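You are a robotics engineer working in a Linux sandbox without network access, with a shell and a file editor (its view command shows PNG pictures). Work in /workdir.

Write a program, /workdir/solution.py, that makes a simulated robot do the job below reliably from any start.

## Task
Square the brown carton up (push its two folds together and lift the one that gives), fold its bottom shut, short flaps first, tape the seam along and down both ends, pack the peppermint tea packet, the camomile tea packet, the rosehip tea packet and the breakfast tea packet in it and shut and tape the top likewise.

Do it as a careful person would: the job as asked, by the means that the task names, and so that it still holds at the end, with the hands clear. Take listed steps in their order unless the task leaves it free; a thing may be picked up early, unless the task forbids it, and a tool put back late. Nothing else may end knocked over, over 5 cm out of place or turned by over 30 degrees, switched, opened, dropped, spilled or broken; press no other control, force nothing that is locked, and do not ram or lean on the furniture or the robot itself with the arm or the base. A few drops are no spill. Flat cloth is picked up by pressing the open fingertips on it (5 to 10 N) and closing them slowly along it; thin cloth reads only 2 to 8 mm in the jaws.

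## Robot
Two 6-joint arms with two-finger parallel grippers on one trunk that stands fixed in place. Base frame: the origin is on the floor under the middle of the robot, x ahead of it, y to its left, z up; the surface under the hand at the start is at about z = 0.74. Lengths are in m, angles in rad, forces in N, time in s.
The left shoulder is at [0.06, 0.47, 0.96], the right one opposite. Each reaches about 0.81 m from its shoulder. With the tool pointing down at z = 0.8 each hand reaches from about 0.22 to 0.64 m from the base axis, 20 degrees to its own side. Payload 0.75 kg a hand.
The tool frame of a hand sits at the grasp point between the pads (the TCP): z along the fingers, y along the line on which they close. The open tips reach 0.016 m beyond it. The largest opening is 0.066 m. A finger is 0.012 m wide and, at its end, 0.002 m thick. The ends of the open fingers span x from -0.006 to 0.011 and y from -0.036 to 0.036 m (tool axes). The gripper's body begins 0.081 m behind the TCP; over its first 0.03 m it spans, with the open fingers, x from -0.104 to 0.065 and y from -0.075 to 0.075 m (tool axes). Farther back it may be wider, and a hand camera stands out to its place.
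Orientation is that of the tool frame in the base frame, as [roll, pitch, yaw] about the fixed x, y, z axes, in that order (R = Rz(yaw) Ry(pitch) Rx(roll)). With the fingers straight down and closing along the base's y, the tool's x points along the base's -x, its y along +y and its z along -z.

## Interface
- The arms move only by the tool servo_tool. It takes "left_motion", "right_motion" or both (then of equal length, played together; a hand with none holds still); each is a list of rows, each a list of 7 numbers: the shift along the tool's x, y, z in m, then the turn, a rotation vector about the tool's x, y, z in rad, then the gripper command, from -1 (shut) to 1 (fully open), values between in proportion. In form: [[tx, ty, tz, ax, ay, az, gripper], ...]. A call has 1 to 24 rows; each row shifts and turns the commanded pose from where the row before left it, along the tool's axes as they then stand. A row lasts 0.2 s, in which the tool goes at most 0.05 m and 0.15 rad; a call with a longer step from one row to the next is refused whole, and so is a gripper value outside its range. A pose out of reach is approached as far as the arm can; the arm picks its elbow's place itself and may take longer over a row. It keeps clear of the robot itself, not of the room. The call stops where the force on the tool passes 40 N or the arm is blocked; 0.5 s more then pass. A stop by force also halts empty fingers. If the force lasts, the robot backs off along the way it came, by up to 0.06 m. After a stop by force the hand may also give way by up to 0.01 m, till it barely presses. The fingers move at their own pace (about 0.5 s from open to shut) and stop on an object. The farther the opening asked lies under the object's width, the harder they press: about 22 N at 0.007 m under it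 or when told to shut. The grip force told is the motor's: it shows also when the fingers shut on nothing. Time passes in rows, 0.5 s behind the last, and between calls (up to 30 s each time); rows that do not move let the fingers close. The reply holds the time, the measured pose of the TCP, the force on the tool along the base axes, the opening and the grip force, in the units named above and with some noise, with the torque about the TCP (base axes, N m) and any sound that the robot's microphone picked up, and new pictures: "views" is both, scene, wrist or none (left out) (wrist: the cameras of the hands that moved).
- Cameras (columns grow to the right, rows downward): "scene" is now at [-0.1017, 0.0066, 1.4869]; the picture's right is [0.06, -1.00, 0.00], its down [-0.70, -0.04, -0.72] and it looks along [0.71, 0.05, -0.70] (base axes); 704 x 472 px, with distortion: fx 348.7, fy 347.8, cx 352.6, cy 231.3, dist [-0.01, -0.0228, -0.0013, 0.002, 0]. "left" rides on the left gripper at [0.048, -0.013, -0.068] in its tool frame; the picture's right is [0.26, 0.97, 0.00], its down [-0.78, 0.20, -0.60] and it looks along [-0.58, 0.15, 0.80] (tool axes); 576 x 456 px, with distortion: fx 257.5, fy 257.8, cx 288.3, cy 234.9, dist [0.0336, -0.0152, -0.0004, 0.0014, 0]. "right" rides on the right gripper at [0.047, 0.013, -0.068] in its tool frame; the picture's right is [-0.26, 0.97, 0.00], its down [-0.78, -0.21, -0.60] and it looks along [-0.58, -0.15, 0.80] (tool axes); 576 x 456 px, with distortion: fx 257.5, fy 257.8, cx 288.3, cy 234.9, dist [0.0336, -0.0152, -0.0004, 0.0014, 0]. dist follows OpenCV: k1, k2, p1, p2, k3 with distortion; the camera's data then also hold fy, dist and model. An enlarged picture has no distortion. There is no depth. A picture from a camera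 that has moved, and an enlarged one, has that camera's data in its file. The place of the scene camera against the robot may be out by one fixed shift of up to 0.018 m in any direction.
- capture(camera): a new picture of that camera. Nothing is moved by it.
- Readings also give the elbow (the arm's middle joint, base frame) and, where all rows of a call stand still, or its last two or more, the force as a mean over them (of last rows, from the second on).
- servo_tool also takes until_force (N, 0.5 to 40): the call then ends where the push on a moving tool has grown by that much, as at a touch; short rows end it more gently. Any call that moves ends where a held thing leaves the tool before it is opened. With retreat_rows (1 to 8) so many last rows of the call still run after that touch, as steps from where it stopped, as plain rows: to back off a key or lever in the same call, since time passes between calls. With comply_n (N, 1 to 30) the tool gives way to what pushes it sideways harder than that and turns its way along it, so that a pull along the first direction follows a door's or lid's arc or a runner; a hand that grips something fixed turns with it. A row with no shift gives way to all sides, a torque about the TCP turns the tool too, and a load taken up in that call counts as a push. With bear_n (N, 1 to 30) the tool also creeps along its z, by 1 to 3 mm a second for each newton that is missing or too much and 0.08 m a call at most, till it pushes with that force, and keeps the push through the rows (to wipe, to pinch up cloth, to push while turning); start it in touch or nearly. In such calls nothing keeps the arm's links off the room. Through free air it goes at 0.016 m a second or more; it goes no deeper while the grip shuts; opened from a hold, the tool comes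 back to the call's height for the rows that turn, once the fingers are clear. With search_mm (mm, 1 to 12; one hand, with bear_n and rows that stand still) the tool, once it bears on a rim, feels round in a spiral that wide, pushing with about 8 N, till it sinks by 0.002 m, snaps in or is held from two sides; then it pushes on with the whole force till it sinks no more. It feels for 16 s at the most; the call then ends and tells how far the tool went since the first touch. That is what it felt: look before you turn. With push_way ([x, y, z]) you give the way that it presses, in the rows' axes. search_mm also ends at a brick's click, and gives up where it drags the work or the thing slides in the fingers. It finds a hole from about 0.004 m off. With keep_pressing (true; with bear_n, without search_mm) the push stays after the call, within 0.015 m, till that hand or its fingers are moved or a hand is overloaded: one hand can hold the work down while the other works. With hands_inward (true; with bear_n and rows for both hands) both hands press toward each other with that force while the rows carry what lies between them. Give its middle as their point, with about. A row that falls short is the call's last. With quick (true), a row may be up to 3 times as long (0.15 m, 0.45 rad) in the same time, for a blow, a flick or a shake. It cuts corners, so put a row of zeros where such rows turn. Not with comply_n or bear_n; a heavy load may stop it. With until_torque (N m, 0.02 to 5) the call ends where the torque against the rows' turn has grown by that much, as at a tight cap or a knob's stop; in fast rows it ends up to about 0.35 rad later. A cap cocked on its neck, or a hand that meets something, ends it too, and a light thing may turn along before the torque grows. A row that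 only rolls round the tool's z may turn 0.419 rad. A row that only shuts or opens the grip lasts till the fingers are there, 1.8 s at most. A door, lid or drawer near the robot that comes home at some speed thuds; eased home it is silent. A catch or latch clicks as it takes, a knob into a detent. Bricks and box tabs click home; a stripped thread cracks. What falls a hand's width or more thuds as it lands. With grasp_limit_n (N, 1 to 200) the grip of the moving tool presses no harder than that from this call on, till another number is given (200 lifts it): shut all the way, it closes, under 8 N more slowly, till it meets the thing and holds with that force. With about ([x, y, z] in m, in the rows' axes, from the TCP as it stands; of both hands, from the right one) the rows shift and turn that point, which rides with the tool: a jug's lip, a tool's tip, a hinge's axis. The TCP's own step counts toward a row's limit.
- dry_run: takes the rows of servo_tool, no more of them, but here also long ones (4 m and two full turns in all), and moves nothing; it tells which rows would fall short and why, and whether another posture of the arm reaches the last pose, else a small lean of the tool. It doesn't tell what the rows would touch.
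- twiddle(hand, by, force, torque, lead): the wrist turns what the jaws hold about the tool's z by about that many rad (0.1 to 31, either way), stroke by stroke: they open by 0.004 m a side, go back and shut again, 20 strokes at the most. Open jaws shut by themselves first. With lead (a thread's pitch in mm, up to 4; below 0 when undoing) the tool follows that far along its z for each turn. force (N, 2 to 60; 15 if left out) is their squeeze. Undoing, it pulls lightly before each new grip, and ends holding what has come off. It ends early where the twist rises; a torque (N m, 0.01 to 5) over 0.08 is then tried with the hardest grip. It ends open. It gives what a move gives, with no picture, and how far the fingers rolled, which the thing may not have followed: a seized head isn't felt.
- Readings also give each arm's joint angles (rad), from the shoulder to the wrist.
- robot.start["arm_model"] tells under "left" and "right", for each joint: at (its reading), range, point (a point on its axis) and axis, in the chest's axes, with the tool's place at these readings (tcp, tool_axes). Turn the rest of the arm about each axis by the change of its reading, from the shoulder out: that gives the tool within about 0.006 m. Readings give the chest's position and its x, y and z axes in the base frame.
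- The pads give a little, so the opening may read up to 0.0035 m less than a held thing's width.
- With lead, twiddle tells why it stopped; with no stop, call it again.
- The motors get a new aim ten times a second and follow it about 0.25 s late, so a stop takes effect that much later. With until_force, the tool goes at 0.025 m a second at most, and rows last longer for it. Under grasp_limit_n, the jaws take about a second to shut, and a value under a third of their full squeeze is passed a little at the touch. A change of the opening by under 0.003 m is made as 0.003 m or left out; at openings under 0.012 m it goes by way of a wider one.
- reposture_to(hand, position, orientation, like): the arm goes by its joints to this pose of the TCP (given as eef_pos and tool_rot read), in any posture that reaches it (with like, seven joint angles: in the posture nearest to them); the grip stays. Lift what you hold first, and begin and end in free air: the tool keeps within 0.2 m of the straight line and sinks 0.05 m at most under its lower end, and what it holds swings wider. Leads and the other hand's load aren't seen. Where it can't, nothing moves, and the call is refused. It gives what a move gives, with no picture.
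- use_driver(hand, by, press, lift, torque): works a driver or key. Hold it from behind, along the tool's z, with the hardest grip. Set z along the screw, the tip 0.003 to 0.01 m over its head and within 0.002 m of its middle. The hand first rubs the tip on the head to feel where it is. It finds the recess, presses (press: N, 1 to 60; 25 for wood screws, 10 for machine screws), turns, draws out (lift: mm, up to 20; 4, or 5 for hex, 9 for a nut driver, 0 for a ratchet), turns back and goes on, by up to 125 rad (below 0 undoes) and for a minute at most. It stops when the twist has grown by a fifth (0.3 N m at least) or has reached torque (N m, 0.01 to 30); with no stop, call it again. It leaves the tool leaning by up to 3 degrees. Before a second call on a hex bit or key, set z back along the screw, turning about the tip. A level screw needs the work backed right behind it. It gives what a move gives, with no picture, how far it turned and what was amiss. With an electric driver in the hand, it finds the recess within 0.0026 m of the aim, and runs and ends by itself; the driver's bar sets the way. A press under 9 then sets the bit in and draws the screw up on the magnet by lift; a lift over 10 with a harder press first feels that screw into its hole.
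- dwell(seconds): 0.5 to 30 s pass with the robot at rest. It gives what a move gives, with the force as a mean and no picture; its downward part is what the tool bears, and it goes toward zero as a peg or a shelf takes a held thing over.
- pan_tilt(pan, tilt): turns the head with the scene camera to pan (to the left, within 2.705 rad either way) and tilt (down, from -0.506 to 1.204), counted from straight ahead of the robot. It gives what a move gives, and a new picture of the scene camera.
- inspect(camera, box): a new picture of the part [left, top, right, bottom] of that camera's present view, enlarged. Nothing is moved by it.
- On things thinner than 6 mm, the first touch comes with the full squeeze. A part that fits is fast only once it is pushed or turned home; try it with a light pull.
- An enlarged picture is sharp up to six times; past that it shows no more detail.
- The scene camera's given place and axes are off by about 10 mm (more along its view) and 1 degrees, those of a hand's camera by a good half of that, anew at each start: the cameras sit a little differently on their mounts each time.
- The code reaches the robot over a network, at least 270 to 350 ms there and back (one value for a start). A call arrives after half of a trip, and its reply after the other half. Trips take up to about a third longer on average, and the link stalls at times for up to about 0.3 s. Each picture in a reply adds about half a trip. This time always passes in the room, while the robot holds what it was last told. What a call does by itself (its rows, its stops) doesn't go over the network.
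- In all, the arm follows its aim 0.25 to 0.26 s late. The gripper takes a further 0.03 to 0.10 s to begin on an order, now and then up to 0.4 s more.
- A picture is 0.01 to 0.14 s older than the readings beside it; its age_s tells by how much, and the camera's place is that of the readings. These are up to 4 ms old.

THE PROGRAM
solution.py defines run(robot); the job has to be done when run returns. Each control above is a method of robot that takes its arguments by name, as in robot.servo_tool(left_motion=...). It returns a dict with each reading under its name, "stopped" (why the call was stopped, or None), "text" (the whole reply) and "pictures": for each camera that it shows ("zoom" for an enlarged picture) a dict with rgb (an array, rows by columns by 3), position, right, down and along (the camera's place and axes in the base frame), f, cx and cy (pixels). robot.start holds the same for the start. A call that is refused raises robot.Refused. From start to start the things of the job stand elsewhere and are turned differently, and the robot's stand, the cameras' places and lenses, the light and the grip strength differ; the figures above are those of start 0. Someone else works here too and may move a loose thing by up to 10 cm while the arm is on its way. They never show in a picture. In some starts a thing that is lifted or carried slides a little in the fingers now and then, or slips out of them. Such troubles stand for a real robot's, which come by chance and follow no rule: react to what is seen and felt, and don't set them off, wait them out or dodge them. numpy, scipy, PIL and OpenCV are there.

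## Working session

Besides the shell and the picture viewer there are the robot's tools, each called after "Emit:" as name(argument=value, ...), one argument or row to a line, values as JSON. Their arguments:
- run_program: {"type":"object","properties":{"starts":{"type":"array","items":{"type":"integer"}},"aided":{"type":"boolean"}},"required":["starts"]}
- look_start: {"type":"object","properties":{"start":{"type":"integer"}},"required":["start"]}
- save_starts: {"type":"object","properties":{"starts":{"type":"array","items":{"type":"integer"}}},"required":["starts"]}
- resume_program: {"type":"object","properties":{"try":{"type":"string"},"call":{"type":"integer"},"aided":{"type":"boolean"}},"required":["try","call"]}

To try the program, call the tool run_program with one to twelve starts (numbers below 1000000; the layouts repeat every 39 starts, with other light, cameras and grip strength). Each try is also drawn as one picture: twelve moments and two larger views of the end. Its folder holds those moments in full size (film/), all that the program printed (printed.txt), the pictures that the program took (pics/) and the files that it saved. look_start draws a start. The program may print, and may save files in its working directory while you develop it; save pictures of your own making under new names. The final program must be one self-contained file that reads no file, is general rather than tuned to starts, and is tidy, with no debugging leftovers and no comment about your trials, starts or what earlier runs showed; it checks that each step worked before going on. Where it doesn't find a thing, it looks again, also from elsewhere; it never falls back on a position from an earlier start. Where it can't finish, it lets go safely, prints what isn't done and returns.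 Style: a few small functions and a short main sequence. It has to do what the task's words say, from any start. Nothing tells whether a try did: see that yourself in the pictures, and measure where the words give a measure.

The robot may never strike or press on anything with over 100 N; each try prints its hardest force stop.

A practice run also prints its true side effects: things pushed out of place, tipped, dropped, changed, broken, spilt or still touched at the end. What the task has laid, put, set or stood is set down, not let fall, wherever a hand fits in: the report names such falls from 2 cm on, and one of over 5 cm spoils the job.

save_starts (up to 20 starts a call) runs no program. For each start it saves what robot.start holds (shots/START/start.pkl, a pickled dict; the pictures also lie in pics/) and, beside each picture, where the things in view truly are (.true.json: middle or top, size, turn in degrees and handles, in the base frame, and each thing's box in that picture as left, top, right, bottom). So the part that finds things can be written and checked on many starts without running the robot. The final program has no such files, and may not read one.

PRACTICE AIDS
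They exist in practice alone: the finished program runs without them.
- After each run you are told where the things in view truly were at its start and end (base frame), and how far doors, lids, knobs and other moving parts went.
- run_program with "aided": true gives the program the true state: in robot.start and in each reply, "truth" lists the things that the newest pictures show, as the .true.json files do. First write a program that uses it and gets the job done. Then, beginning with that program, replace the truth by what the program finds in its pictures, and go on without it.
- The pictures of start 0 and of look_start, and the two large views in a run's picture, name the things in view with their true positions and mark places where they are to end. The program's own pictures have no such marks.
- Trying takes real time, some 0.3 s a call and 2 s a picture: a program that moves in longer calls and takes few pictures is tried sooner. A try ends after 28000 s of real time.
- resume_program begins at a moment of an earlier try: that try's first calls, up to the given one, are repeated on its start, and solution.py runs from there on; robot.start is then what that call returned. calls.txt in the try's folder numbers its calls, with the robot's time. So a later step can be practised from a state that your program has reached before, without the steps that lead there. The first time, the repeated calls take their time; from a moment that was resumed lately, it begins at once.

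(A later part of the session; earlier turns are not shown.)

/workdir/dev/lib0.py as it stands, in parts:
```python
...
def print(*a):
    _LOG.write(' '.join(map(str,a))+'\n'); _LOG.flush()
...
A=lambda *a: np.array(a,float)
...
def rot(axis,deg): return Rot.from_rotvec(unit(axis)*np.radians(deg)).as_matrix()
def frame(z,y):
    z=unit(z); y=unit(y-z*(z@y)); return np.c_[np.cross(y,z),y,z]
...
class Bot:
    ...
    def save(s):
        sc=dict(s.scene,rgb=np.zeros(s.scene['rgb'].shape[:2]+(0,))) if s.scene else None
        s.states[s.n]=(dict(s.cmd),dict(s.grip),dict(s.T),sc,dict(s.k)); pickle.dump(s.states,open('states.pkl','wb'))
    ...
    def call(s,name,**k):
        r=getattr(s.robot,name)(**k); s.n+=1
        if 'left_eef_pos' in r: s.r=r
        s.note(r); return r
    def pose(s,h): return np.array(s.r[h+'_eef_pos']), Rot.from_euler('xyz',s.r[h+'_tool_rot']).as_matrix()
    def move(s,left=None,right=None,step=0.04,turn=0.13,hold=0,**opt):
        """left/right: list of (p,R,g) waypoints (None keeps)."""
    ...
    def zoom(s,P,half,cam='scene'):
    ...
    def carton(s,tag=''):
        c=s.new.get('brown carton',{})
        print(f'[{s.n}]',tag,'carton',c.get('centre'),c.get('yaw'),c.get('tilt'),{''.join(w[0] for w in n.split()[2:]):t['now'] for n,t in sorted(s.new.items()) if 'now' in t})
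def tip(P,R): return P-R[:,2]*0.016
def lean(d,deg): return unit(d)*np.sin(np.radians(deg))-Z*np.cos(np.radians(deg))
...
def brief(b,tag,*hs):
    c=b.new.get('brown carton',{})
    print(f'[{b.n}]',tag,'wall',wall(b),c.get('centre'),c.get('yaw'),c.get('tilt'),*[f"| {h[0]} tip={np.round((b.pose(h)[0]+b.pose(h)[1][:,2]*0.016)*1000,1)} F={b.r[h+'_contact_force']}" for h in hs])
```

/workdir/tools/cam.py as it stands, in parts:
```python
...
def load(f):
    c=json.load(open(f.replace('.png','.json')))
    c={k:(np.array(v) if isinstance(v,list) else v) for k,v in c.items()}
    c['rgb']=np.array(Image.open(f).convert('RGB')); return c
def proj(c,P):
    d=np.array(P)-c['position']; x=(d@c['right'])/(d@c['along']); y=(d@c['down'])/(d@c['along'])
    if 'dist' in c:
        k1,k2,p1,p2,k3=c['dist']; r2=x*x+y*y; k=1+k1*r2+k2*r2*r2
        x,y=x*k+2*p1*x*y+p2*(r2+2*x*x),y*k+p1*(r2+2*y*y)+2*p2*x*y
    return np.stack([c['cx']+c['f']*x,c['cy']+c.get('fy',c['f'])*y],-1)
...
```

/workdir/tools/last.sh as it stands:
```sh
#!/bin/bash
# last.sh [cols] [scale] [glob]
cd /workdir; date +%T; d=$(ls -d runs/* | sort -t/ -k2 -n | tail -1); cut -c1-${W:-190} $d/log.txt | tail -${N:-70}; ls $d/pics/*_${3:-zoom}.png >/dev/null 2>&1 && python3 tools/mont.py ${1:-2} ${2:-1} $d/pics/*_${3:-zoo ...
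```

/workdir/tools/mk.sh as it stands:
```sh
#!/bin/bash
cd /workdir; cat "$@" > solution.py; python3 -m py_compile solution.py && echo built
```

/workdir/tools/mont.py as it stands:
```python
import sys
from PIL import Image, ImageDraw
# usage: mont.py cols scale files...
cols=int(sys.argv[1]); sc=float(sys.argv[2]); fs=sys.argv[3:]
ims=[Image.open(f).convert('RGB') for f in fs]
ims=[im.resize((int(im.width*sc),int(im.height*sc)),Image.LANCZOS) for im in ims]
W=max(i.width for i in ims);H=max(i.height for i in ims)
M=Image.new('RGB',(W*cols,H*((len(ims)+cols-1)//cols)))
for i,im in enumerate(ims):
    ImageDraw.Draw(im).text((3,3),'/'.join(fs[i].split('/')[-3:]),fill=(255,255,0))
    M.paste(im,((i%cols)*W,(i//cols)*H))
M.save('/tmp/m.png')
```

Emit:
resume_program(
  try="008_start28",
  call=10,
  aided=true,
)

```text
start 28: the program ran to its end; ended at 34 s after 12 calls; force stops 0; side effects: tea carton is still touched; tea carton right is still touched; tea carton back is still touched; packet rosehip is still touched; picture: runs/009_start28/film.png
truly, at the start (base frame, m): brown carton middle [0.438, -0.094, 0.742], turned -89.0 degrees; peppermint tea packet middle [0.347, 0.184, 0.759], turned -4.0 degrees; brown carton inside top [0.396, -0.094, 0.818], turned -89.0 degrees; camomile tea packet middle [0.47, 0.312, 0.759], turned -43.0 degrees; rosehip tea packet middle [0.492, 0.157, 0.759], turned 72.0 degrees; breakfast tea packet middle [0.655, 0.24, 0.759], turned -165.0 degrees; brown carton left bottom flap middle [0.355, -0.06, 0.748], turned to 0.0 degrees (shut 90.0, open 0.0); brown carton front bottom flap middle [0.352, -0.095, 0.742], turned to 0.0 degrees (shut 90.0, open 0.0); brown carton left wall middle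 [0.438, -0.058, 0.748], turned to 2.0 degrees (shut 90.0, open 0.0); brown carton back bottom flap middle [0.355, -0.245, 0.751], turned to 0.0 degrees (shut 90.0, open 0.0); brown carton back wall middle [0.442, -0.243, 0.751], turned to 178.0 degrees (shut 90.0, open 0.0); brown carton left top flap middle [0.52, -0.057, 0.748], turned to 0.0 degrees (shut 90.0, open 0.0); brown carton front top flap middle [0.525, -0.092, 0.742], turned to 0.0 degrees (shut 90.0, open 0.0); brown carton back top flap middle [0.528, -0.242, 0.751], turned to 0.0 degrees (shut 90.0, open 0.0)
truly, at the end (base frame, m): brown carton middle [0.451, -0.098, 0.742], turned -91.0 degrees; peppermint tea packet middle [0.347, 0.184, 0.759], turned -4.0 degrees; brown carton inside top [0.409, -0.097, 0.818], turned -91.0 degrees; camomile tea packet middle [0.47, 0.312, 0.759], turned -43.0 degrees; rosehip tea packet middle [0.494, 0.157, 0.759], turned 74.0 degrees; breakfast tea packet middle [0.655, 0.24, 0.759], turned -165.0 degrees; brown carton left wall middle [0.451, -0.061, 0.76], turned to 11.2 degrees (shut 90.0, open 0.0); brown carton right wall middle [0.449, -0.282, 0.756], turned to 11.2 degrees (shut 90.0, open 0.0); brown carton right bottom flap middle [0.367, -0.281, 0.756], turned to -0.0 degrees (shut 90.0, open 0.0); brown carton left bottom flap middle [0.369, -0.06, 0.76], turned to 0.0 degrees (shut 90.0, open 0.0); brown carton back wall middle [0.45, -0.245, 0.775], turned to 168.8 degrees (shut 90.0, open 0.0); brown carton left top flap middle [0.534, -0.062, 0.76], turned to 0.0 degrees (shut 90.0, open 0.0); brown carton back bottom flap middle [0.363, -0.244, 0.775], turned to 0.0 degrees (shut 90.0, open 0.0); brown carton front bottom flap middle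 [0.365, -0.097, 0.742], turned to 0.1 degrees (shut 90.0, open 0.0); brown carton front top flap middle [0.537, -0.099, 0.742], turned to 0.0 degrees (shut 90.0, open 0.0); brown carton back top flap middle [0.536, -0.246, 0.775], turned to 0.0 degrees (shut 90.0, open 0.0)
truly, parts that move: brown carton left bottom flap turns from 90 (shut) to 0 (open) degrees: 0 at the start, 0 to 0 on the way, 0 at the end; brown carton front bottom flap turns from 90 (shut) to 0 (open) degrees: 0 at the start, 0 to 0.1 on the way, 0.1 at the end; brown carton left wall turns from 90 (shut) to 0 (open) degrees: 2 at the start, 2 to 11.3 on the way, 11.2 at the end; brown carton back bottom flap turns from 90 (shut) to 0 (open) degrees: 0 at the start, 0 to 0 on the way, 0 at the end; brown carton back wall turns from 90 (shut) to 0 (open) degrees: 178 at the start, 168.7 to 178 on the way, 168.8 at the end; brown carton left top flap turns from 90 (shut) to 0 (open) degrees: 0 at the start, 0 to 0 on the way, 0 at the end; brown carton front top flap turns from 90 (shut) to 0 (open) degrees: 0 at the start, 0 to 0 on the way, 0 at the end; brown carton back top flap turns from 90 (shut) to 0 (open) degrees: 0 at the start, 0 to 0 on the way, 0 at the end
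```

```bash
cd /workdir; tools/last.sh 3 0.9
```

```text
01:48:31
[11] lift wall 2.0 [0.446, -0.094, 0.749] -89.0 4 | l tip=[447.4  19.1 750.1] F=[-6.2, 9.5, 5.3] | r tip=[ 443.6 -346.4  783.5] F=[3.8, -6.2, -4.0]
[12] d 0.005 wall 3.8 [0.446, -0.094, 0.747] -90.0 3 | l tip=[448.4  18.7 750.2] F=[-3.1, 10.4, 6.8] | r tip=[ 442.1 -346.5  783.5] F=[3.3, -8.4, 0.2]
[13] d 0.01 wall 11.0 [0.447, -0.095, 0.742] -90.0 0 | l tip=[449.5  18.2 750.1] F=[-3.0, 14.0, 9.7] | r tip=[ 441.6 -345.6  783.4] F=[3.5, -11.7, 0.3]
[14] d 0.02 wall 10.8 [0.448, -0.096, 0.742] -90.0 0 | l tip=[451.   17.1 749.7] F=[-6.9, 22.5, 14.4] | r tip=[ 442.2 -346.7  782.8] F=[3.2, -17.6, 0.0]
[15] d 0.025 wall 11.2 [0.449, -0.096, 0.742] -90.0 0 | l tip=[452.2  16.7 749.7] F=[-7.6, 25.4, 16.6] | r tip=[ 442.7 -347.4  783.8] F=[3.0, -20.1, 0.3]
[16] d 0.03 wall 11.3 [0.45, -0.097, 0.742] -90.0 0 | l tip=[453.9  16.  749.6] F=[-8.0, 28.5, 18.5] | r tip=[ 442.5 -348.4  783.8] F=[3.1, -22.5, 0.3]
[17] d 0.035 wall 11.2 [0.451, -0.098, 0.742] -90.0 0 | l tip=[455.   15.6 749.5] F=[-8.2, 31.3, 20.3] | r tip=[ 443.2 -349.   783.7] F=[0.5, -25.5, 0.6]
```

View /tmp/m.png

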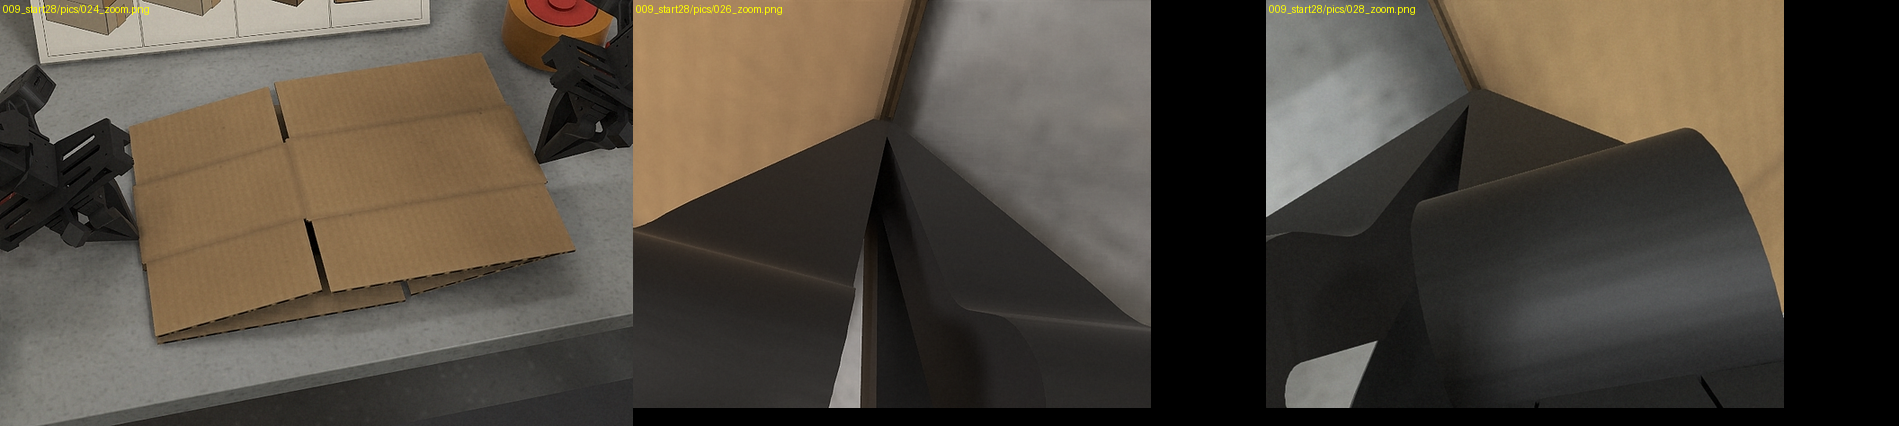

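```bash
cd /workdir
cat > dev/e6.py <<'E'
def run(robot):
    b=Bot(robot,('009_start28',13))
    o=A(0.447,-0.095,0.74); u=-Y; v=X
    RL=b.cmd['left'][1]; RR=b.cmd['right'][1]
    pl=b.pose('left')[0]; pr=b.pose('right')[0]
    e=lambda a:0.15*(u*np.cos(np.radians(a))+Z*np.sin(np.radians(a)))
    arc=lambda a:pr-e(11)+e(a)*(1-max(0,a-30)/60*0.15)-u*0.004
    last=11
    for a in (25,45,60,75,90,100,90,75,60):
        b.move(left=(pl+u*0.003,),right=[(arc(x),) for x in np.linspace(last,a,2+abs(a-last)//4)[1:]],hold=1); last=a; brief(b,f'arc {a}','left','right')
        if a in(100,): b.zoom(o+u*0.075+Z*0.05,0.3)
    b.move(left=(pl+A(0,0.06,0.1),),right=(arc(60)+A(0,-0.04,0.05),))
    b.call('dwell',seconds=5); b.carton()
    b.zoom(o+u*0.075+Z*0.05,0.3)
E
tools/mk.sh dev/lib0.py dev/e6.py
```

```text
built
```

Emit:
resume_program(
  try="009_start28",
  call=13,
  aided=true,
)

```text
start 28: the program ran to its end; ended at 47 s after 13 calls; force stops 0; side effects: none; picture: runs/010_start28/film.png
truly, at the start (base frame, m): brown carton middle [0.438, -0.094, 0.742], turned -89.0 degrees; peppermint tea packet middle [0.347, 0.184, 0.759], turned -4.0 degrees; brown carton inside top [0.396, -0.094, 0.818], turned -89.0 degrees; camomile tea packet middle [0.47, 0.312, 0.759], turned -43.0 degrees; rosehip tea packet middle [0.492, 0.157, 0.759], turned 72.0 degrees; breakfast tea packet middle [0.655, 0.24, 0.759], turned -165.0 degrees; brown carton left bottom flap middle [0.355, -0.06, 0.748], turned to 0.0 degrees (shut 90.0, open 0.0); brown carton front bottom flap middle [0.352, -0.095, 0.742], turned to 0.0 degrees (shut 90.0, open 0.0); brown carton left wall middle [0.438, -0.058, 0.748], turned to 2.0 degrees (shut 90.0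, open 0.0); brown carton back bottom flap middle [0.355, -0.245, 0.751], turned to 0.0 degrees (shut 90.0, open 0.0); brown carton back wall middle [0.442, -0.243, 0.751], turned to 178.0 degrees (shut 90.0, open 0.0); brown carton left top flap middle [0.52, -0.057, 0.748], turned to 0.0 degrees (shut 90.0, open 0.0); brown carton front top flap middle [0.525, -0.092, 0.742], turned to 0.0 degrees (shut 90.0, open 0.0); brown carton back top flap middle [0.528, -0.242, 0.751], turned to 0.0 degrees (shut 90.0, open 0.0)
truly, at the end (base frame, m): brown carton middle [0.445, -0.085, 0.742], turned -90.0 degrees; peppermint tea packet middle [0.347, 0.184, 0.759], turned -4.0 degrees; brown carton inside top [0.403, -0.085, 0.818], turned -90.0 degrees; camomile tea packet middle [0.47, 0.312, 0.759], turned -43.0 degrees; rosehip tea packet middle [0.509, 0.16, 0.759], turned 84.0 degrees; breakfast tea packet middle [0.655, 0.24, 0.759], turned -165.0 degrees; brown carton left wall middle [0.446, -0.033, 0.791], turned to 37.4 degrees (shut 90.0, open 0.0); brown carton back wall middle [0.445, -0.204, 0.837], turned to 142.6 degrees (shut 90.0, open 0.0); brown carton right wall middle [0.444, -0.256, 0.788], turned to 37.4 degrees (shut 90.0, open 0.0); brown carton left bottom flap middle [0.363, -0.033, 0.791], turned to 0.0 degrees (shut 90.0, open 0.0); brown carton left top flap middle [0.528, -0.034, 0.791], turned to 0.0 degrees (shut 90.0, open 0.0); brown carton back bottom flap middle [0.358, -0.203, 0.837], turned to 0.0 degrees (shut 90.0, open 0.0); brown carton right bottom flap middle [0.362, -0.255, 0.788], turned to -0.0 degrees (shut 90.0, open 0.0); brown carton back top flap middle [0.531, -0.204, 0.837], turned to 0.0 degrees (shut 90.0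, open 0.0); brown carton front bottom flap middle [0.359, -0.084, 0.742], turned to 0.2 degrees (shut 90.0, open 0.0); red tape gun middle [0.576, -0.466, 0.769], turned 10.0 degrees
truly, parts that move: brown carton left bottom flap turns from 90 (shut) to 0 (open) degrees: 0 at the start, 0 to 0 on the way, 0 at the end; brown carton front bottom flap turns from 90 (shut) to 0 (open) degrees: 0 at the start, 0 to 0.2 on the way, 0.2 at the end; brown carton left wall turns from 90 (shut) to 0 (open) degrees: 2 at the start, 2 to 93.3 on the way, 37.4 at the end; brown carton back bottom flap turns from 90 (shut) to 0 (open) degrees: 0 at the start, 0 to 0 on the way, 0 at the end; brown carton back wall turns from 90 (shut) to 0 (open) degrees: 178 at the start, 86.7 to 178 on the way, 142.6 at the end; brown carton left top flap turns from 90 (shut) to 0 (open) degrees: 0 at the start, 0 to 0 on the way, 0 at the end; brown carton front top flap turns from 90 (shut) to 0 (open) degrees: 0 at the start, 0 to 0.6 on the way, 0.6 at the end; brown carton back top flap turns from 90 (shut) to 0 (open) degrees: 0 at the start, 0 to 0 on the way, 0 at the end
```

```bash
cd /workdir; tools/last.sh 3 0.9; head -15 runs/009_start28/calls.txt | tail -6
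```

```text
01:50:00
[14] arc 25 wall 7.4 [0.449, -0.092, 0.752] -90.0 5 | l tip=[452.3  20.2 750.4] F=[-5.3, 7.3, 3.0] | r tip=[ 441.2 -341.9  808.4] F=[-2.1, -5.7, -3.7]
[15] arc 45 wall 39.6 [0.452, -0.09, 0.742] -90.0 0 | l tip=[456.1  24.3 750. ] F=[-4.2, 8.4, 3.8] | r tip=[ 442.  -310.5  849.9] F=[-1.3, -4.5, -2.0]
[16] arc 60 wall 54.1 [0.456, -0.088, 0.742] -90.0 0 | l tip=[458.5  26.6 749.3] F=[-4.4, 9.3, 3.5] | r tip=[ 446.6 -282.9  875.7] F=[-6.0, -10.4, 6.8]
[17] arc 75 wall 73.6 [0.458, -0.087, 0.742] -89.0 0 | l tip=[459.7  27.9 748.3] F=[-4.1, 8.5, 3.7] | r tip=[ 448.4 -238.6  898.2] F=[-6.5, -7.6, 16.3]
[18] arc 90 wall 87.2 [0.461, -0.086, 0.742] -90.0 0 | l tip=[464.4  32.  748.4] F=[-2.3, 10.7, 0.6] | r tip=[ 448.4 -203.9  904. ] F=[-12.1, -11.7, 20.6]
[19] arc 100 wall 93.3 [0.469, -0.086, 0.742] -93.0 0 | l tip=[477.2  44.3 748.2] F=[-1.2, 14.9, 1.3] | r tip=[ 455.9 -186.4  904. ] F=[-11.0, -13.9, 23.9]
[21] arc 90 wall 88.6 [0.466, -0.084, 0.742] -91.0 0 | l tip=[470.2  36.5 748.4] F=[-1.6, 8.0, 1.1] | r tip=[ 455.3 -197.4  904.1] F=[1.5, -4.6, 16.8]
[22] arc 75 wall 73.9 [0.463, -0.084, 0.742] -90.0 0 | l tip=[465.2  31.8 748.5] F=[-2.0, 7.8, 3.3] | r tip=[ 455.4 -234.   898.1] F=[5.7, -3.1, 11.6]
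[23] arc 60 wall 58.9 [0.46, -0.085, 0.742] -91.0 0 | l tip=[464.   30.  748.8] F=[-0.4, 6.2, 2.7] | r tip=[ 448.6 -269.1  882.7] F=[2.3, -2.4, 5.5]
[25]  carton [0.445, -0.085, 0.742] -90.0 0 {'bbf': 0.0, 'btf': 0.0, 'bw': 142.6, 'fbf': 0.2, 'lbf': 0.0, 'ltf': 0.0, 'lw': 37.4, 'rbf': -0.0, 'rtf': -0.0, 'rw': 37.4}
10 16.6 s servo_tool
11 18.9 s servo_tool
12 20.9 s servo_tool
13 22.9 s servo_tool
14 25.1 s servo_tool
15 27.1 s servo_tool
```

View /tmp/m.png

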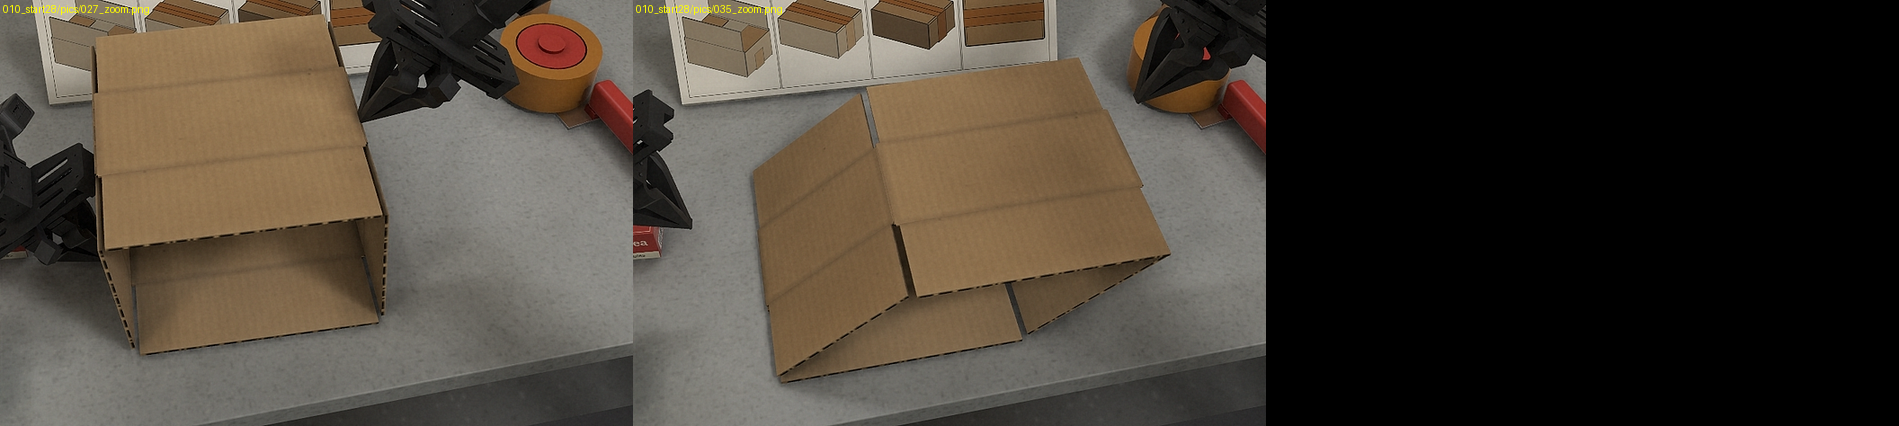

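```bash
cd /workdir; cat > dev/e7.py <<'E'
def run(robot):
    b=Bot(robot,('010_start28',17))
    o=A(0.458,-0.087,0.74); u=-Y; v=X
    pl=b.pose('left')[0]; pr=b.pose('right')[0]
    e=lambda a:0.15*(u*np.cos(np.radians(a))+Z*np.sin(np.radians(a)))
    arc=lambda a:pr-e(73.6)+e(a)-Z*0.012+X*0.006
    b.move(right=(arc(82),)); brief(b,'82','left','right')
    b.move(left=(pl+A(-0.03,0.1,0.2),)); brief(b,'left off','right')
    b.move(left=(pl+A(-0.1,0.15,0.25),))
    last=82
    for a in (100,120,140,120,100,90):
        b.move(right=[(arc(x),) for x in np.linspace(last,a,2+abs(a-last)//4)[1:]],hold=1); last=a; brief(b,f'arc {a}','right')
    b.move(right=(arc(90)+A(0,0,0.04),),step=0.008); brief(b,'off','right')
    b.call('dwell',seconds=5); brief(b,'5s')
    b.call('dwell',seconds=10); b.carton()
    b.zoom(o+u*0.075+Z*0.05,0.3)
E
tools/mk.sh dev/lib0.py dev/e7.py
```

```text
built
```

Emit:
resume_program(
  try="010_start28",
  call=17,
  aided=true,
)

```text
start 28: the program ran to its end; ended at 66 s after 13 calls; force stops 0; side effects: none; picture: runs/011_start28/film.png
truly, at the start (base frame, m): brown carton middle [0.438, -0.094, 0.742], turned -89.0 degrees; peppermint tea packet middle [0.347, 0.184, 0.759], turned -4.0 degrees; brown carton inside top [0.396, -0.094, 0.818], turned -89.0 degrees; camomile tea packet middle [0.47, 0.312, 0.759], turned -43.0 degrees; rosehip tea packet middle [0.492, 0.157, 0.759], turned 72.0 degrees; breakfast tea packet middle [0.655, 0.24, 0.759], turned -165.0 degrees; brown carton left bottom flap middle [0.355, -0.06, 0.748], turned to 0.0 degrees (shut 90.0, open 0.0); brown carton front bottom flap middle [0.352, -0.095, 0.742], turned to 0.0 degrees (shut 90.0, open 0.0); brown carton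 left wall middle [0.438, -0.058, 0.748], turned to 2.0 degrees (shut 90.0, open 0.0); brown carton back bottom flap middle [0.355, -0.245, 0.751], turned to 0.0 degrees (shut 90.0, open 0.0); brown carton back wall middle [0.442, -0.243, 0.751], turned to 178.0 degrees (shut 90.0, open 0.0); brown carton left top flap middle [0.52, -0.057, 0.748], turned to 0.0 degrees (shut 90.0, open 0.0); brown carton front top flap middle [0.525, -0.092, 0.742], turned to 0.0 degrees (shut 90.0, open 0.0); brown carton back top flap middle [0.528, -0.242, 0.751], turned to 0.0 degrees (shut 90.0, open 0.0)
truly, at the end (base frame, m): brown carton middle [0.463, -0.1, 0.742], turned -88.0 degrees; peppermint tea packet middle [0.347, 0.184, 0.759], turned -4.0 degrees; camomile tea packet middle [0.47, 0.312, 0.759], turned -43.0 degrees; rosehip tea packet middle [0.5, 0.158, 0.759], turned 79.0 degrees; breakfast tea packet middle [0.655, 0.24, 0.759], turned -165.0 degrees; brown carton back wall middle [0.463, -0.119, 0.894], turned to 97.4 degrees (shut 90.0, open 0.0); brown carton right wall middle [0.466, -0.221, 0.818], turned to 82.6 degrees (shut 90.0, open 0.0); brown carton back bottom flap middle [0.377, -0.121, 0.894], turned to 0.0 degrees (shut 90.0, open 0.0); brown carton right bottom flap middle [0.384, -0.224, 0.818], turned to -0.0 degrees (shut 90.0, open 0.0); brown carton back top flap middle [0.55, -0.117, 0.894], turned to 0.0 degrees (shut 90.0, open 0.0); brown carton right top flap middle [0.549, -0.219, 0.818], turned to -0.0 degrees (shut 90.0, open 0.0); brown carton front bottom flap middle [0.377, -0.102, 0.742], turned to 0.9 degrees (shut 90.0, open 0.0); brown carton left wall middle [0.46, 0.002, 0.818], turned to 82.6 degrees (shut 90.0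, open 0.0); brown carton front top flap middle [0.549, -0.098, 0.742], turned to 0.2 degrees (shut 90.0, open 0.0); brown carton left bottom flap middle [0.378, 0.0, 0.818], turned to 0.0 degrees (shut 90.0, open 0.0); brown carton left top flap middle [0.543, 0.005, 0.818], turned to 0.0 degrees (shut 90.0, open 0.0)
truly, parts that move: brown carton left bottom flap turns from 90 (shut) to 0 (open) degrees: 0 at the start, 0 to 0 on the way, 0 at the end; brown carton front bottom flap turns from 90 (shut) to 0 (open) degrees: 0 at the start, 0 to 0.9 on the way, 0.9 at the end; brown carton left wall turns from 90 (shut) to 0 (open) degrees: 2 at the start, 2 to 135 on the way, 82.6 at the end; brown carton back bottom flap turns from 90 (shut) to 0 (open) degrees: 0 at the start, 0 to 0 on the way, 0 at the end; brown carton back wall turns from 90 (shut) to 0 (open) degrees: 178 at the start, 45 to 178 on the way, 97.4 at the end; brown carton left top flap turns from 90 (shut) to 0 (open) degrees: 0 at the start, 0 to 0 on the way, 0 at the end; brown carton front top flap turns from 90 (shut) to 0 (open) degrees: 0 at the start, 0 to 0.2 on the way, 0.2 at the end; brown carton back top flap turns from 90 (shut) to 0 (open) degrees: 0 at the start, 0 to 0 on the way, 0 at the end
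```

```bash
cd /workdir; tools/last.sh 3 0.9
```

```text
01:51:45
[18] 82 wall 81.0 [0.462, -0.087, 0.742] -87.0 0 | l tip=[459.8  28.1 748.2] F=[-3.1, 7.0, 1.9] | r tip=[ 456.2 -220.7  902.3] F=[-8.9, -5.6, 12.4]
[19] left off wall 81.3 [0.462, -0.087, 0.742] -87.0 0 | r tip=[ 457.7 -219.7  902.5] F=[-6.6, -4.8, 11.9]
[21] arc 100 wall 100.5 [0.462, -0.086, 0.742] -87.0 0 | r tip=[ 456.7 -170.8  901.6] F=[-5.1, -2.3, 9.3]
[22] arc 120 wall 122.1 [0.462, -0.086, 0.742] -87.0 0 | r tip=[ 454.  -119.1  881.5] F=[-3.8, -0.9, 6.3]
[23] arc 140 wall 135.0 [0.463, -0.085, 0.742] -88.0 0 | r tip=[469.4 -90.6 860.5] F=[-5.8, -8.5, 15.0]
[24] arc 120 wall 129.5 [0.464, -0.1, 0.742] -88.0 0 | r tip=[ 452.3 -116.4  870.6] F=[5.8, 4.9, -0.6]
[25] arc 100 wall 108.7 [0.464, -0.1, 0.742] -88.0 0 | r tip=[ 455.3 -163.   896.2] F=[5.2, 4.6, 5.2]
[26] arc 90 wall 98.0 [0.464, -0.1, 0.742] -88.0 0 | r tip=[ 457.4 -189.5  902.7] F=[5.0, 4.2, 8.7]
[27] off wall 83.7 [0.463, -0.1, 0.742] -88.0 0 | r tip=[ 450.5 -200.   920.5] F=[0.3, -0.3, -3.0]
[28] 5s wall 82.6 [0.463, -0.1, 0.742] -88.0 0
[29]  carton [0.463, -0.1, 0.742] -88.0 0 {'bbf': 0.0, 'btf': 0.0, 'bw': 97.4, 'fbf': 0.9, 'ftf': 0.2, 'lbf': 0.0, 'ltf': 0.0, 'lw': 82.6, 'rbf': -0.0, 'rw': 82.6}
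```

```bash
cd /workdir
cat > dev/e8.py <<'E'
def run(robot):
    b=Bot(robot,('011_start28',29))
    o=A(0.463,-0.1,0.74); u=rot(Z,-88)@X; v=np.cross(Z,u)
    h=A(*b.T['brown carton right bottom flap']['pivot']); print(b.T['brown carton right bottom flap'],b.T['brown carton back bottom flap'],b.T['brown carton left bottom flap'],b.T['brown carton front bottom flap'],b.T['brown carton left wall'],b.T['brown carton right wall'],b.T['brown carton back wall'])
    R=frame(lean(v-0.3*u,72),-u)
    P=lambda a:tip(h+0.05*(-v*np.cos(np.radians(a))-u*np.sin(np.radians(a))),R)
    b.move(right=[(P(-30)+Z*0.12,R),(P(-30),R)])
    last=-30
    for a in (20,-15,45,-15,70,0,90,20,115,40,140,40):
        b.move(right=[(P(x),) for x in np.linspace(last,a,2+abs(a-last)//12)[1:]],hold=2); last=a; b.carton(f'flap {a}')
    b.zoom(o+u*0.075+Z*0.05,0.3)
    h=A(*b.T['brown carton back bottom flap']['pivot'])-u*0.03
    R=frame(lean(v,60),-u)
    P=lambda a:tip(h+0.05*(-v*np.cos(np.radians(a))-Z*np.sin(np.radians(a))),R)
    b.move(right=[(b.cmd['right'][0]-v*0.07,),(P(-30)-v*0.07,R),(P(-30),R)])
    last=-30
    for a in (20,45,70,-15):
        b.move(right=[(P(x),) for x in np.linspace(last,a,2+abs(a-last)//12)[1:]],hold=2); last=a; b.carton(f'flap {a}'); brief(b,'','right')
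    b.zoom(o+u*0.075+Z*0.05,0.3)
E
tools/mk.sh dev/lib0.py dev/e8.py
```

```text
built
```

Emit:
resume_program(
  try="011_start28",
  call=29,
  aided=true,
)

```text
start 28: the program ran to its end; ended at 108 s after 20 calls; force stops 0; side effects: none; picture: runs/012_start28/film.png
truly, at the start (base frame, m): brown carton middle [0.438, -0.094, 0.742], turned -89.0 degrees; peppermint tea packet middle [0.347, 0.184, 0.759], turned -4.0 degrees; brown carton inside top [0.396, -0.094, 0.818], turned -89.0 degrees; camomile tea packet middle [0.47, 0.312, 0.759], turned -43.0 degrees; rosehip tea packet middle [0.492, 0.157, 0.759], turned 72.0 degrees; breakfast tea packet middle [0.655, 0.24, 0.759], turned -165.0 degrees; brown carton left bottom flap middle [0.355, -0.06, 0.748], turned to 0.0 degrees (shut 90.0, open 0.0); brown carton front bottom flap middle [0.352, -0.095, 0.742], turned to 0.0 degrees (shut 90.0, open 0.0); brown carton left wall middle [0.438, -0.058, 0.748], turned to 2.0 degrees (shut 90.0, open 0.0); brown carton back bottom flap middle [0.355, -0.245, 0.751], turned to 0.0 degrees (shut 90.0, open 0.0); brown carton back wall middle [0.442, -0.243, 0.751], turned to 178.0 degrees (shut 90.0, open 0.0); brown carton left top flap middle [0.52, -0.057, 0.748], turned to 0.0 degrees (shut 90.0, open 0.0); brown carton front top flap middle [0.525, -0.092, 0.742], turned to 0.0 degrees (shut 90.0, open 0.0); brown carton back top flap middle [0.528, -0.242, 0.751], turned to 0.0 degrees (shut 90.0, open 0.0)
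truly, at the end (base frame, m): brown carton middle [0.463, -0.1, 0.742], turned -88.0 degrees; peppermint tea packet middle [0.347, 0.184, 0.759], turned -4.0 degrees; camomile tea packet middle [0.47, 0.312, 0.759], turned -43.0 degrees; rosehip tea packet middle [0.5, 0.158, 0.759], turned 79.0 degrees; breakfast tea packet middle [0.655, 0.24, 0.759], turned -165.0 degrees; brown carton back wall middle [0.463, -0.119, 0.894], turned to 97.4 degrees (shut 90.0, open 0.0); brown carton back bottom flap middle [0.377, -0.121, 0.894], turned to 0.0 degrees (shut 90.0, open 0.0); brown carton back top flap middle [0.55, -0.117, 0.894], turned to 0.0 degrees (shut 90.0, open 0.0); brown carton right wall middle [0.466, -0.221, 0.818], turned to 82.6 degrees (shut 90.0, open 0.0); brown carton left wall middle [0.46, 0.002, 0.818], turned to 82.6 degrees (shut 90.0, open 0.0); brown carton right bottom flap middle [0.384, -0.224, 0.818], turned to -0.0 degrees (shut 90.0, open 0.0); brown carton left bottom flap middle [0.378, 0.0, 0.818], turned to 0.0 degrees (shut 90.0, open 0.0); brown carton right top flap middle [0.549, -0.219, 0.818], turned to -0.0 degrees (shut 90.0, open 0.0); brown carton left top flap middle [0.543, 0.005, 0.818], turned to 0.0 degrees (shut 90.0, open 0.0); brown carton front bottom flap middle [0.377, -0.102, 0.742], turned to 0.9 degrees (shut 90.0, open 0.0); brown carton front top flap middle [0.549, -0.098, 0.742], turned to 0.2 degrees (shut 90.0, open 0.0)
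truly, parts that move: brown carton left bottom flap turns from 90 (shut) to 0 (open) degrees: 0 at the start, 0 to 0 on the way, 0 at the end; brown carton front bottom flap turns from 90 (shut) to 0 (open) degrees: 0 at the start, 0 to 0.9 on the way, 0.9 at the end; brown carton left wall turns from 90 (shut) to 0 (open) degrees: 2 at the start, 2 to 135 on the way, 82.6 at the end; brown carton back bottom flap turns from 90 (shut) to 0 (open) degrees: 0 at the start, 0 to 0 on the way, 0 at the end; brown carton back wall turns from 90 (shut) to 0 (open) degrees: 178 at the start, 45 to 178 on the way, 97.4 at the end; brown carton left top flap turns from 90 (shut) to 0 (open) degrees: 0 at the start, 0 to 0 on the way, 0 at the end; brown carton front top flap turns from 90 (shut) to 0 (open) degrees: 0 at the start, 0 to 0.2 on the way, 0.2 at the end; brown carton back top flap turns from 90 (shut) to 0 (open) degrees: 0 at the start, 0 to 0 on the way, 0 at the end
```

```bash
cd /workdir; W=1700 tools/last.sh 3 0.9
```

```text
01:53:51
{'name': 'brown carton right bottom flap', 'centre': [0.384, -0.224, 0.818], 'handles': [[0.354, -0.221, 0.794]], 'moves': 'turns', 'axis': [0.0, 0.13, -0.99], 'pivot': [0.422, -0.223, 0.818], 'now': -0.0, 'shut_open': [90.0, 0.0]} {'name': 'brown carton back bottom flap', 'centre': [0.377, -0.121, 0.894], 'handles': [[0.348, -0.158, 0.894]], 'moves': 'turns', 'axis': [0.03, -1.0, 0.0], 'pivot': [0.415, -0.12, 0.894], 'now': 0.0, 'shut_open': [90.0, 0.0]} {'name': 'brown carton left bottom flap', 'centre': [0.378, 0.0, 0.818], 'handles': [[0.348, -0.004, 0.842]], 'moves': 'turns', 'axis': [0.0, -0.13, 0.99], 'pivot': [0.416, 0.001, 0.818], 'now': 0.0, 'shut_open': [90.0, 0.0]} {'name': 'brown carton front bottom flap', 'centre':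 [0.377, -0.102, 0.742], 'handles': [[0.346, -0.068, 0.743]], 'moves': 'turns', 'axis': [-0.03, 1.0, 0.0], 'pivot': [0.415, -0.101, 0.742], 'now': 0.9, 'shut_open': [90.0, 0.0]} {'name': 'brown carton left wall', 'centre': [0.46, 0.002, 0.818], 'moves': 'turns', 'axis': [-1.0, -0.03, 0.0], 'pivot': [0.46, -0.009, 0.892], 'now': 82.6, 'shut_open': [90.0, 0.0]} {'name': 'brown carton right wall', 'centre': [0.466, -0.221, 0.818], 'moves': 'turns', 'axis': [-1.0, -0.03, 0.0], 'pivot': [0.466, -0.21, 0.743], 'now': 82.6, 'shut_open': [90.0, 0.0]} {'name': 'brown carton back wall', 'centre': [0.463, -0.119, 0.894], 'moves': 'turns', 'axis': [-1.0, -0.03, 0.0], 'pivot': [0.467, -0.229, 0.892], 'now': 97.4, 'shut_open': [90.0, 0.0]}
   >> ["right hand out of reach, approached as far as the arm can: row 7 (row 7: the arm can't take that pose from this posture; short by 0.004 m and 0.052 ra"]
   >> ["right hand out of reach, approached as far as the arm can: row 2 (row 2: the arm can't take that pose from this posture; short by 0.007 m and 0.0 rad)"]
[31] flap 20 carton [0.463, -0.1, 0.742] -88.0 0 {'bbf': 0.0, 'btf': 0.0, 'bw': 97.4, 'fbf': 0.9, 'lbf': 0.0, 'ltf': 0.0, 'lw': 82.6, 'rbf': -0.0, 'rw': 82.6}
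[32] flap -15 carton [0.463, -0.1, 0.742] -88.0 0 {'bbf': 0.0, 'btf': 0.0, 'bw': 97.4, 'fbf': 0.9, 'lbf': 0.0, 'ltf': 0.0, 'lw': 82.6, 'rbf': -0.0, 'rw': 82.6}
   >> ["right hand out of reach, approached as far as the arm can: row 4 (row 4: the arm can't take that pose from this posture; short by 0.005 m and 0.0 rad)"]
[33] flap 45 carton [0.463, -0.1, 0.742] -88.0 0 {'bbf': 0.0, 'btf': 0.0, 'bw': 97.4, 'fbf': 0.9, 'lbf': 0.0, 'ltf': 0.0, 'lw': 82.6, 'rbf': -0.0, 'rw': 82.6}
[34] flap -15 carton [0.463, -0.1, 0.742] -88.0 0 {'bbf': 0.0, 'btf': 0.0, 'bw': 97.4, 'fbf': 0.9, 'lbf': 0.0, 'ltf': 0.0, 'lw': 82.6, 'rbf': -0.0, 'rw': 82.6}
[35] flap 70 carton [0.463, -0.1, 0.742] -88.0 0 {'bbf': 0.0, 'btf': 0.0, 'bw': 97.4, 'fbf': 0.9, 'lbf': 0.0, 'ltf': 0.0, 'lw': 82.6, 'rbf': -0.0, 'rw': 82.6}
[36] flap 0 carton [0.463, -0.1, 0.742] -88.0 0 {'bbf': 0.0, 'btf': 0.0, 'bw': 97.4, 'fbf': 0.9, 'lbf': 0.0, 'ltf': 0.0, 'lw': 82.6, 'rbf': -0.0, 'rw': 82.6}
   >> ["right hand out of reach, approached as far as the arm can: row 7 (row 7: the arm can't take that pose from this posture; short by 0.009 m and 0.0 rad)"]
[37] flap 90 carton [0.463, -0.1, 0.742] -88.0 0 {'bbf': 0.0, 'btf': 0.0, 'bw': 97.4, 'fbf': 0.9, 'lbf': 0.0, 'ltf': 0.0, 'lw': 82.6, 'rbf': -0.0, 'rw': 82.6}
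[38] flap 20 carton [0.463, -0.1, 0.742] -88.0 0 {'bbf': 0.0, 'btf': 0.0, 'bw': 97.4, 'fbf': 0.9, 'lbf': 0.0, 'ltf': 0.0, 'lw': 82.6, 'rbf': -0.0, 'rw': 82.6}
[39] flap 115 carton [0.463, -0.1, 0.742] -88.0 0 {'bbf': 0.0, 'btf': 0.0, 'bw': 97.4, 'fbf': 0.9, 'lbf': 0.0, 'ltf': 0.0, 'lw': 82.6, 'rbf': -0.0, 'rw': 82.6}
   >> ["right hand out of reach, approached as far as the arm can: row 5 (row 5: the arm can't take that pose from this posture; short by 0.01 m and 0.0 rad)"]
[40] flap 40 carton [0.463, -0.1, 0.742] -88.0 0 {'bbf': 0.0, 'btf': 0.0, 'bw': 97.4, 'fbf': 0.9, 'lbf': 0.0, 'ltf': 0.0, 'lw': 82.6, 'rbf': -0.0, 'rw': 82.6}
   >> ["right hand out of reach, approached as far as the arm can: row 8 (row 8: the arm can't take that pose from this posture; short by 0.012 m and 0.035 ra"]
[41] flap 140 carton [0.463, -0.1, 0.742] -88.0 0 {'bbf': 0.0, 'btf': 0.0, 'bw': 97.4, 'fbf': 0.9, 'lbf': 0.0, 'ltf': 0.0, 'lw': 82.6, 'rbf': -0.0, 'rw': 82.6}
   >> ["right hand out of reach, approached as far as the arm can: row 1 (row 1: the arm can't take that pose from this posture; short by 0.009 m and 0.0 rad)"]
[42] flap 40 carton [0.463, -0.1, 0.742] -88.0 0 {'bbf': 0.0, 'btf': 0.0, 'bw': 97.4, 'fbf': 0.9, 'lbf': 0.0, 'ltf': 0.0, 'lw': 82.6, 'rbf': -0.0, 'rw': 82.6}
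[45] flap 20 carton [0.463, -0.1, 0.742] -88.0 0 {'bbf': 0.0, 'btf': 0.0, 'bw': 97.4, 'fbf': 0.9, 'ftf': 0.2, 'lbf': 0.0, 'ltf': 0.0, 'lw': 82.6, 'rbf': -0.0, 'rtf': -0.0, 'rw': 82.6}
[45]  wall 82.6 [0.463, -0.1, 0.742] -88.0 0 | r tip=[ 470.3 -100.7  977.9] F=[5.2, 3.3, 0.3]
[46] flap 45 carton [0.463, -0.1, 0.742] -88.0 0 {'bbf': 0.0, 'btf': 0.0, 'bw': 97.4, 'fbf': 0.9, 'ftf': 0.2, 'lbf': 0.0, 'ltf': 0.0, 'lw': 82.6, 'rbf': -0.0, 'rtf': -0.0, 'rw': 82.6}
[46]  wall 82.6 [0.463, -0.1, 0.742] -88.0 0 | r tip=[472.  -97.  966.7] F=[1.7, 0.3, 2.2]
[47] flap 70 carton [0.463, -0.1, 0.742] -88.0 0 {'bbf': 0.0, 'btf': 0.0, 'bw': 97.4, 'fbf': 0.9, 'ftf': 0.2, 'lbf': 0.0, 'ltf': 0.0, 'lw': 82.6, 'rbf': -0.0, 'rtf': -0.0, 'rw': 82.6}
[47]  wall 82.6 [0.463, -0.1, 0.742] -88.0 0 | r tip=[477.2 -91.9 942.5] F=[-3.7, -3.7, 0.4]
[48] flap -15 carton [0.463, -0.1, 0.742] -88.0 0 {'bbf': 0.0, 'btf': 0.0, 'bw': 97.4, 'fbf': 0.9, 'ftf': 0.2, 'lbf': 0.0, 'ltf': 0.0, 'lw': 82.6, 'rbf': -0.0, 'rtf': -0.0, 'rw': 82.6}
[48]  wall 82.6 [0.463, -0.1, 0.742] -88.0 0 | r tip=[ 479.5 -102.8  998.8] F=[-1.7, -1.7, -3.3]
```

View /tmp/m.png

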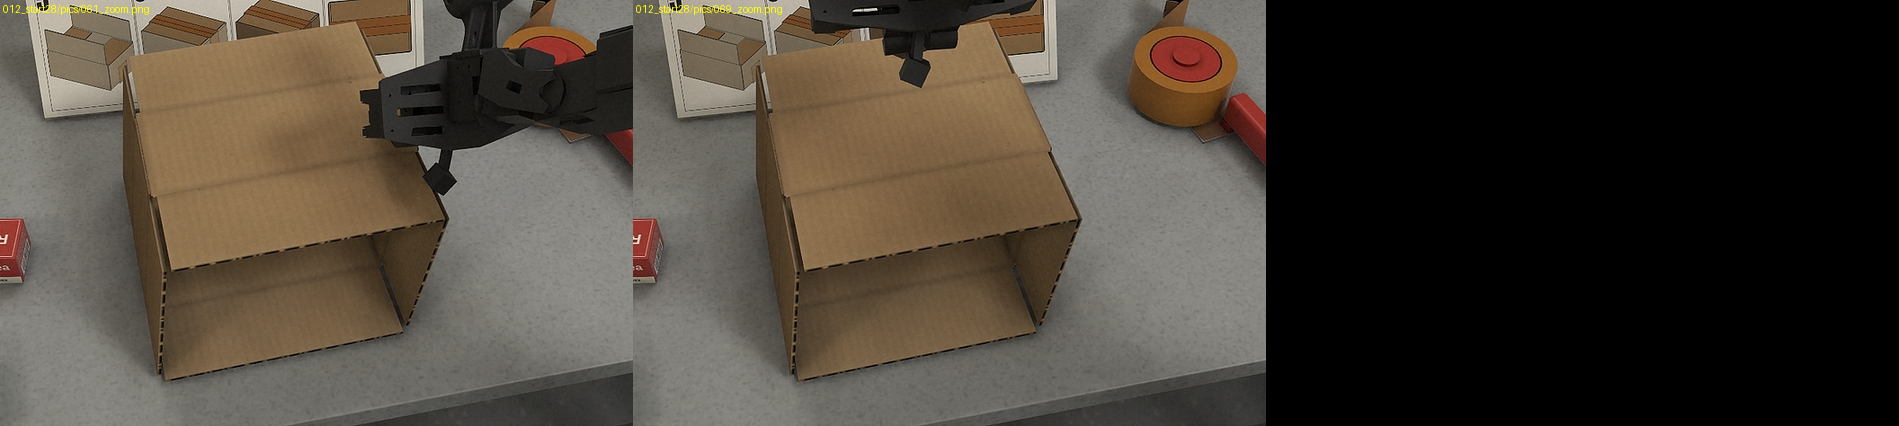

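```bash
cd /workdir
python3 - <<'E'
import pickle,numpy as np
from scipy.spatial.transform import Rotation as Rot
np.set_printoptions(precision=4,suppress=True,linewidth=200)
for s in (0,5):
  st=pickle.load(open(f'shots/{s}/start.pkl','rb'))
  for h in('left','right'):
    m=st['arm_model'][h]; P=np.array(m['point']+[m['tcp']]); Ax=np.array(m['axis']+m['tool_axes'])
    for i in range(7):
        R=Rot.from_rotvec(-Ax[i]*m['at'][i]).as_matrix()
        P[i+1:]=(P[i+1:]-P[i])@R.T+P[i]; Ax[i+1:]=Ax[i+1:]@R.T
    print(h,P.round(4).tolist()); print(Ax.round(2).tolist())
E
python3 - <<'E'
import sys; sys.path.insert(0,'tools')
from cam import *
out=[]
for f in ('004_start5/pics/009_right','004_start5/pics/007_zoom','004_start5/pics/015_right','004_start5/pics/013_right','004_start5/pics/005_scene','004_start5/pics/010_right'):
    c=load(f'runs/{f}.png')
    xs=np.arange(0.25,0.65,0.0008); ys=np.arange(-0.22,-0.62,-0.0008)
    P=np.stack(np.broadcast_arrays(xs[None],ys[:,None],0.74),-1)
    uv=proj(c,P).astype(np.float32); g=np.log(cv2.remap(c['rgb'].mean(2).astype(np.float32),uv[...,0],uv[...,1],cv2.INTER_LINEAR)+5)
    d=cv2.GaussianBlur(g,(0,0),1.5)-cv2.GaussianBlur(g,(0,0),6)
    out.append(np.clip(128+d*4000,0,255).astype(np.uint8))
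Image.fromarray(np.vstack([np.hstack(out[:3]),np.hstack(out[3:])])).save('/tmp/m.png')
E
```

```text
left [[0.06, 0.47, -0.048], [0.06, 0.47, -0.0], [0.06, 0.47, -0.0], [0.1196, 0.47, 0.3], [0.1195, 0.47, 0.5], [0.1196, 0.47, 0.6], [0.1196, 0.47, 0.7048], [0.1195, 0.47, 0.7998]]
[[0.0, 0.0, -1.0], [-0.0, 1.0, 0.0], [0.0, 0.0, 0.0], [-0.0, 1.0, -0.0], [-0.0, -0.0, -1.0], [-0.0, 1.0, 0.0], [0.0, 0.0, -1.0], [1.0, -0.0, 0.0], [0.0, 1.0, 0.0], [-0.0, -0.0, 1.0]]
right [[0.06, -0.47, -0.0481], [0.06, -0.47, 0.0], [0.06, -0.47, 0.0], [0.1196, -0.47, 0.3], [0.1195, -0.47, 0.4999], [0.1196, -0.4701, 0.6], [0.1196, -0.47, 0.7047], [0.1195, -0.4701, 0.7998]]
[[0.0, 0.0, 1.0], [-0.0, 1.0, 0.0], [0.0, 0.0, 0.0], [-0.0, 1.0, -0.0], [0.0, -0.0, 1.0], [-0.0, 1.0, 0.0], [-0.0, -0.0, 1.0], [1.0, 0.0, 0.0], [-0.0, 1.0, 0.0], [-0.0, -0.0, 1.0]]
left [[0.06, 0.47, -0.048], [0.06, 0.47, 0.0], [0.06, 0.47, 0.0], [0.1196, 0.47, 0.3], [0.1196, 0.47, 0.5], [0.1196, 0.47, 0.6], [0.1195, 0.47, 0.7047], [0.1195, 0.47, 0.7997]]
[[0.0, 0.0, -1.0], [-0.0, 1.0, 0.0], [0.0, 0.0, 0.0], [-0.0, 1.0, 0.0], [0.0, 0.0, -1.0], [-0.0, 1.0, 0.0], [-0.0, 0.0, -1.0], [1.0, -0.0, 0.0], [0.0, 1.0, 0.0], [-0.0, -0.0, 1.0]]
right [[0.06, -0.47, -0.0481], [0.06, -0.47, 0.0], [0.06, -0.47, 0.0], [0.1196, -0.47, 0.3], [0.1196, -0.47, 0.5], [0.1195, -0.47, 0.6], [0.1195, -0.4701, 0.7048], [0.1195, -0.4701, 0.7998]]
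[[0.0, 0.0, 1.0], [0.0, 1.0, 0.0], [0.0, 0.0, 0.0], [0.0, 1.0, -0.0], [0.0, -0.0, 1.0], [0.0, 1.0, 0.0], [0.0, -0.0, 1.0], [1.0, 0.0, 0.0], [-0.0, 1.0, 0.0], [-0.0, -0.0, 1.0]]
```

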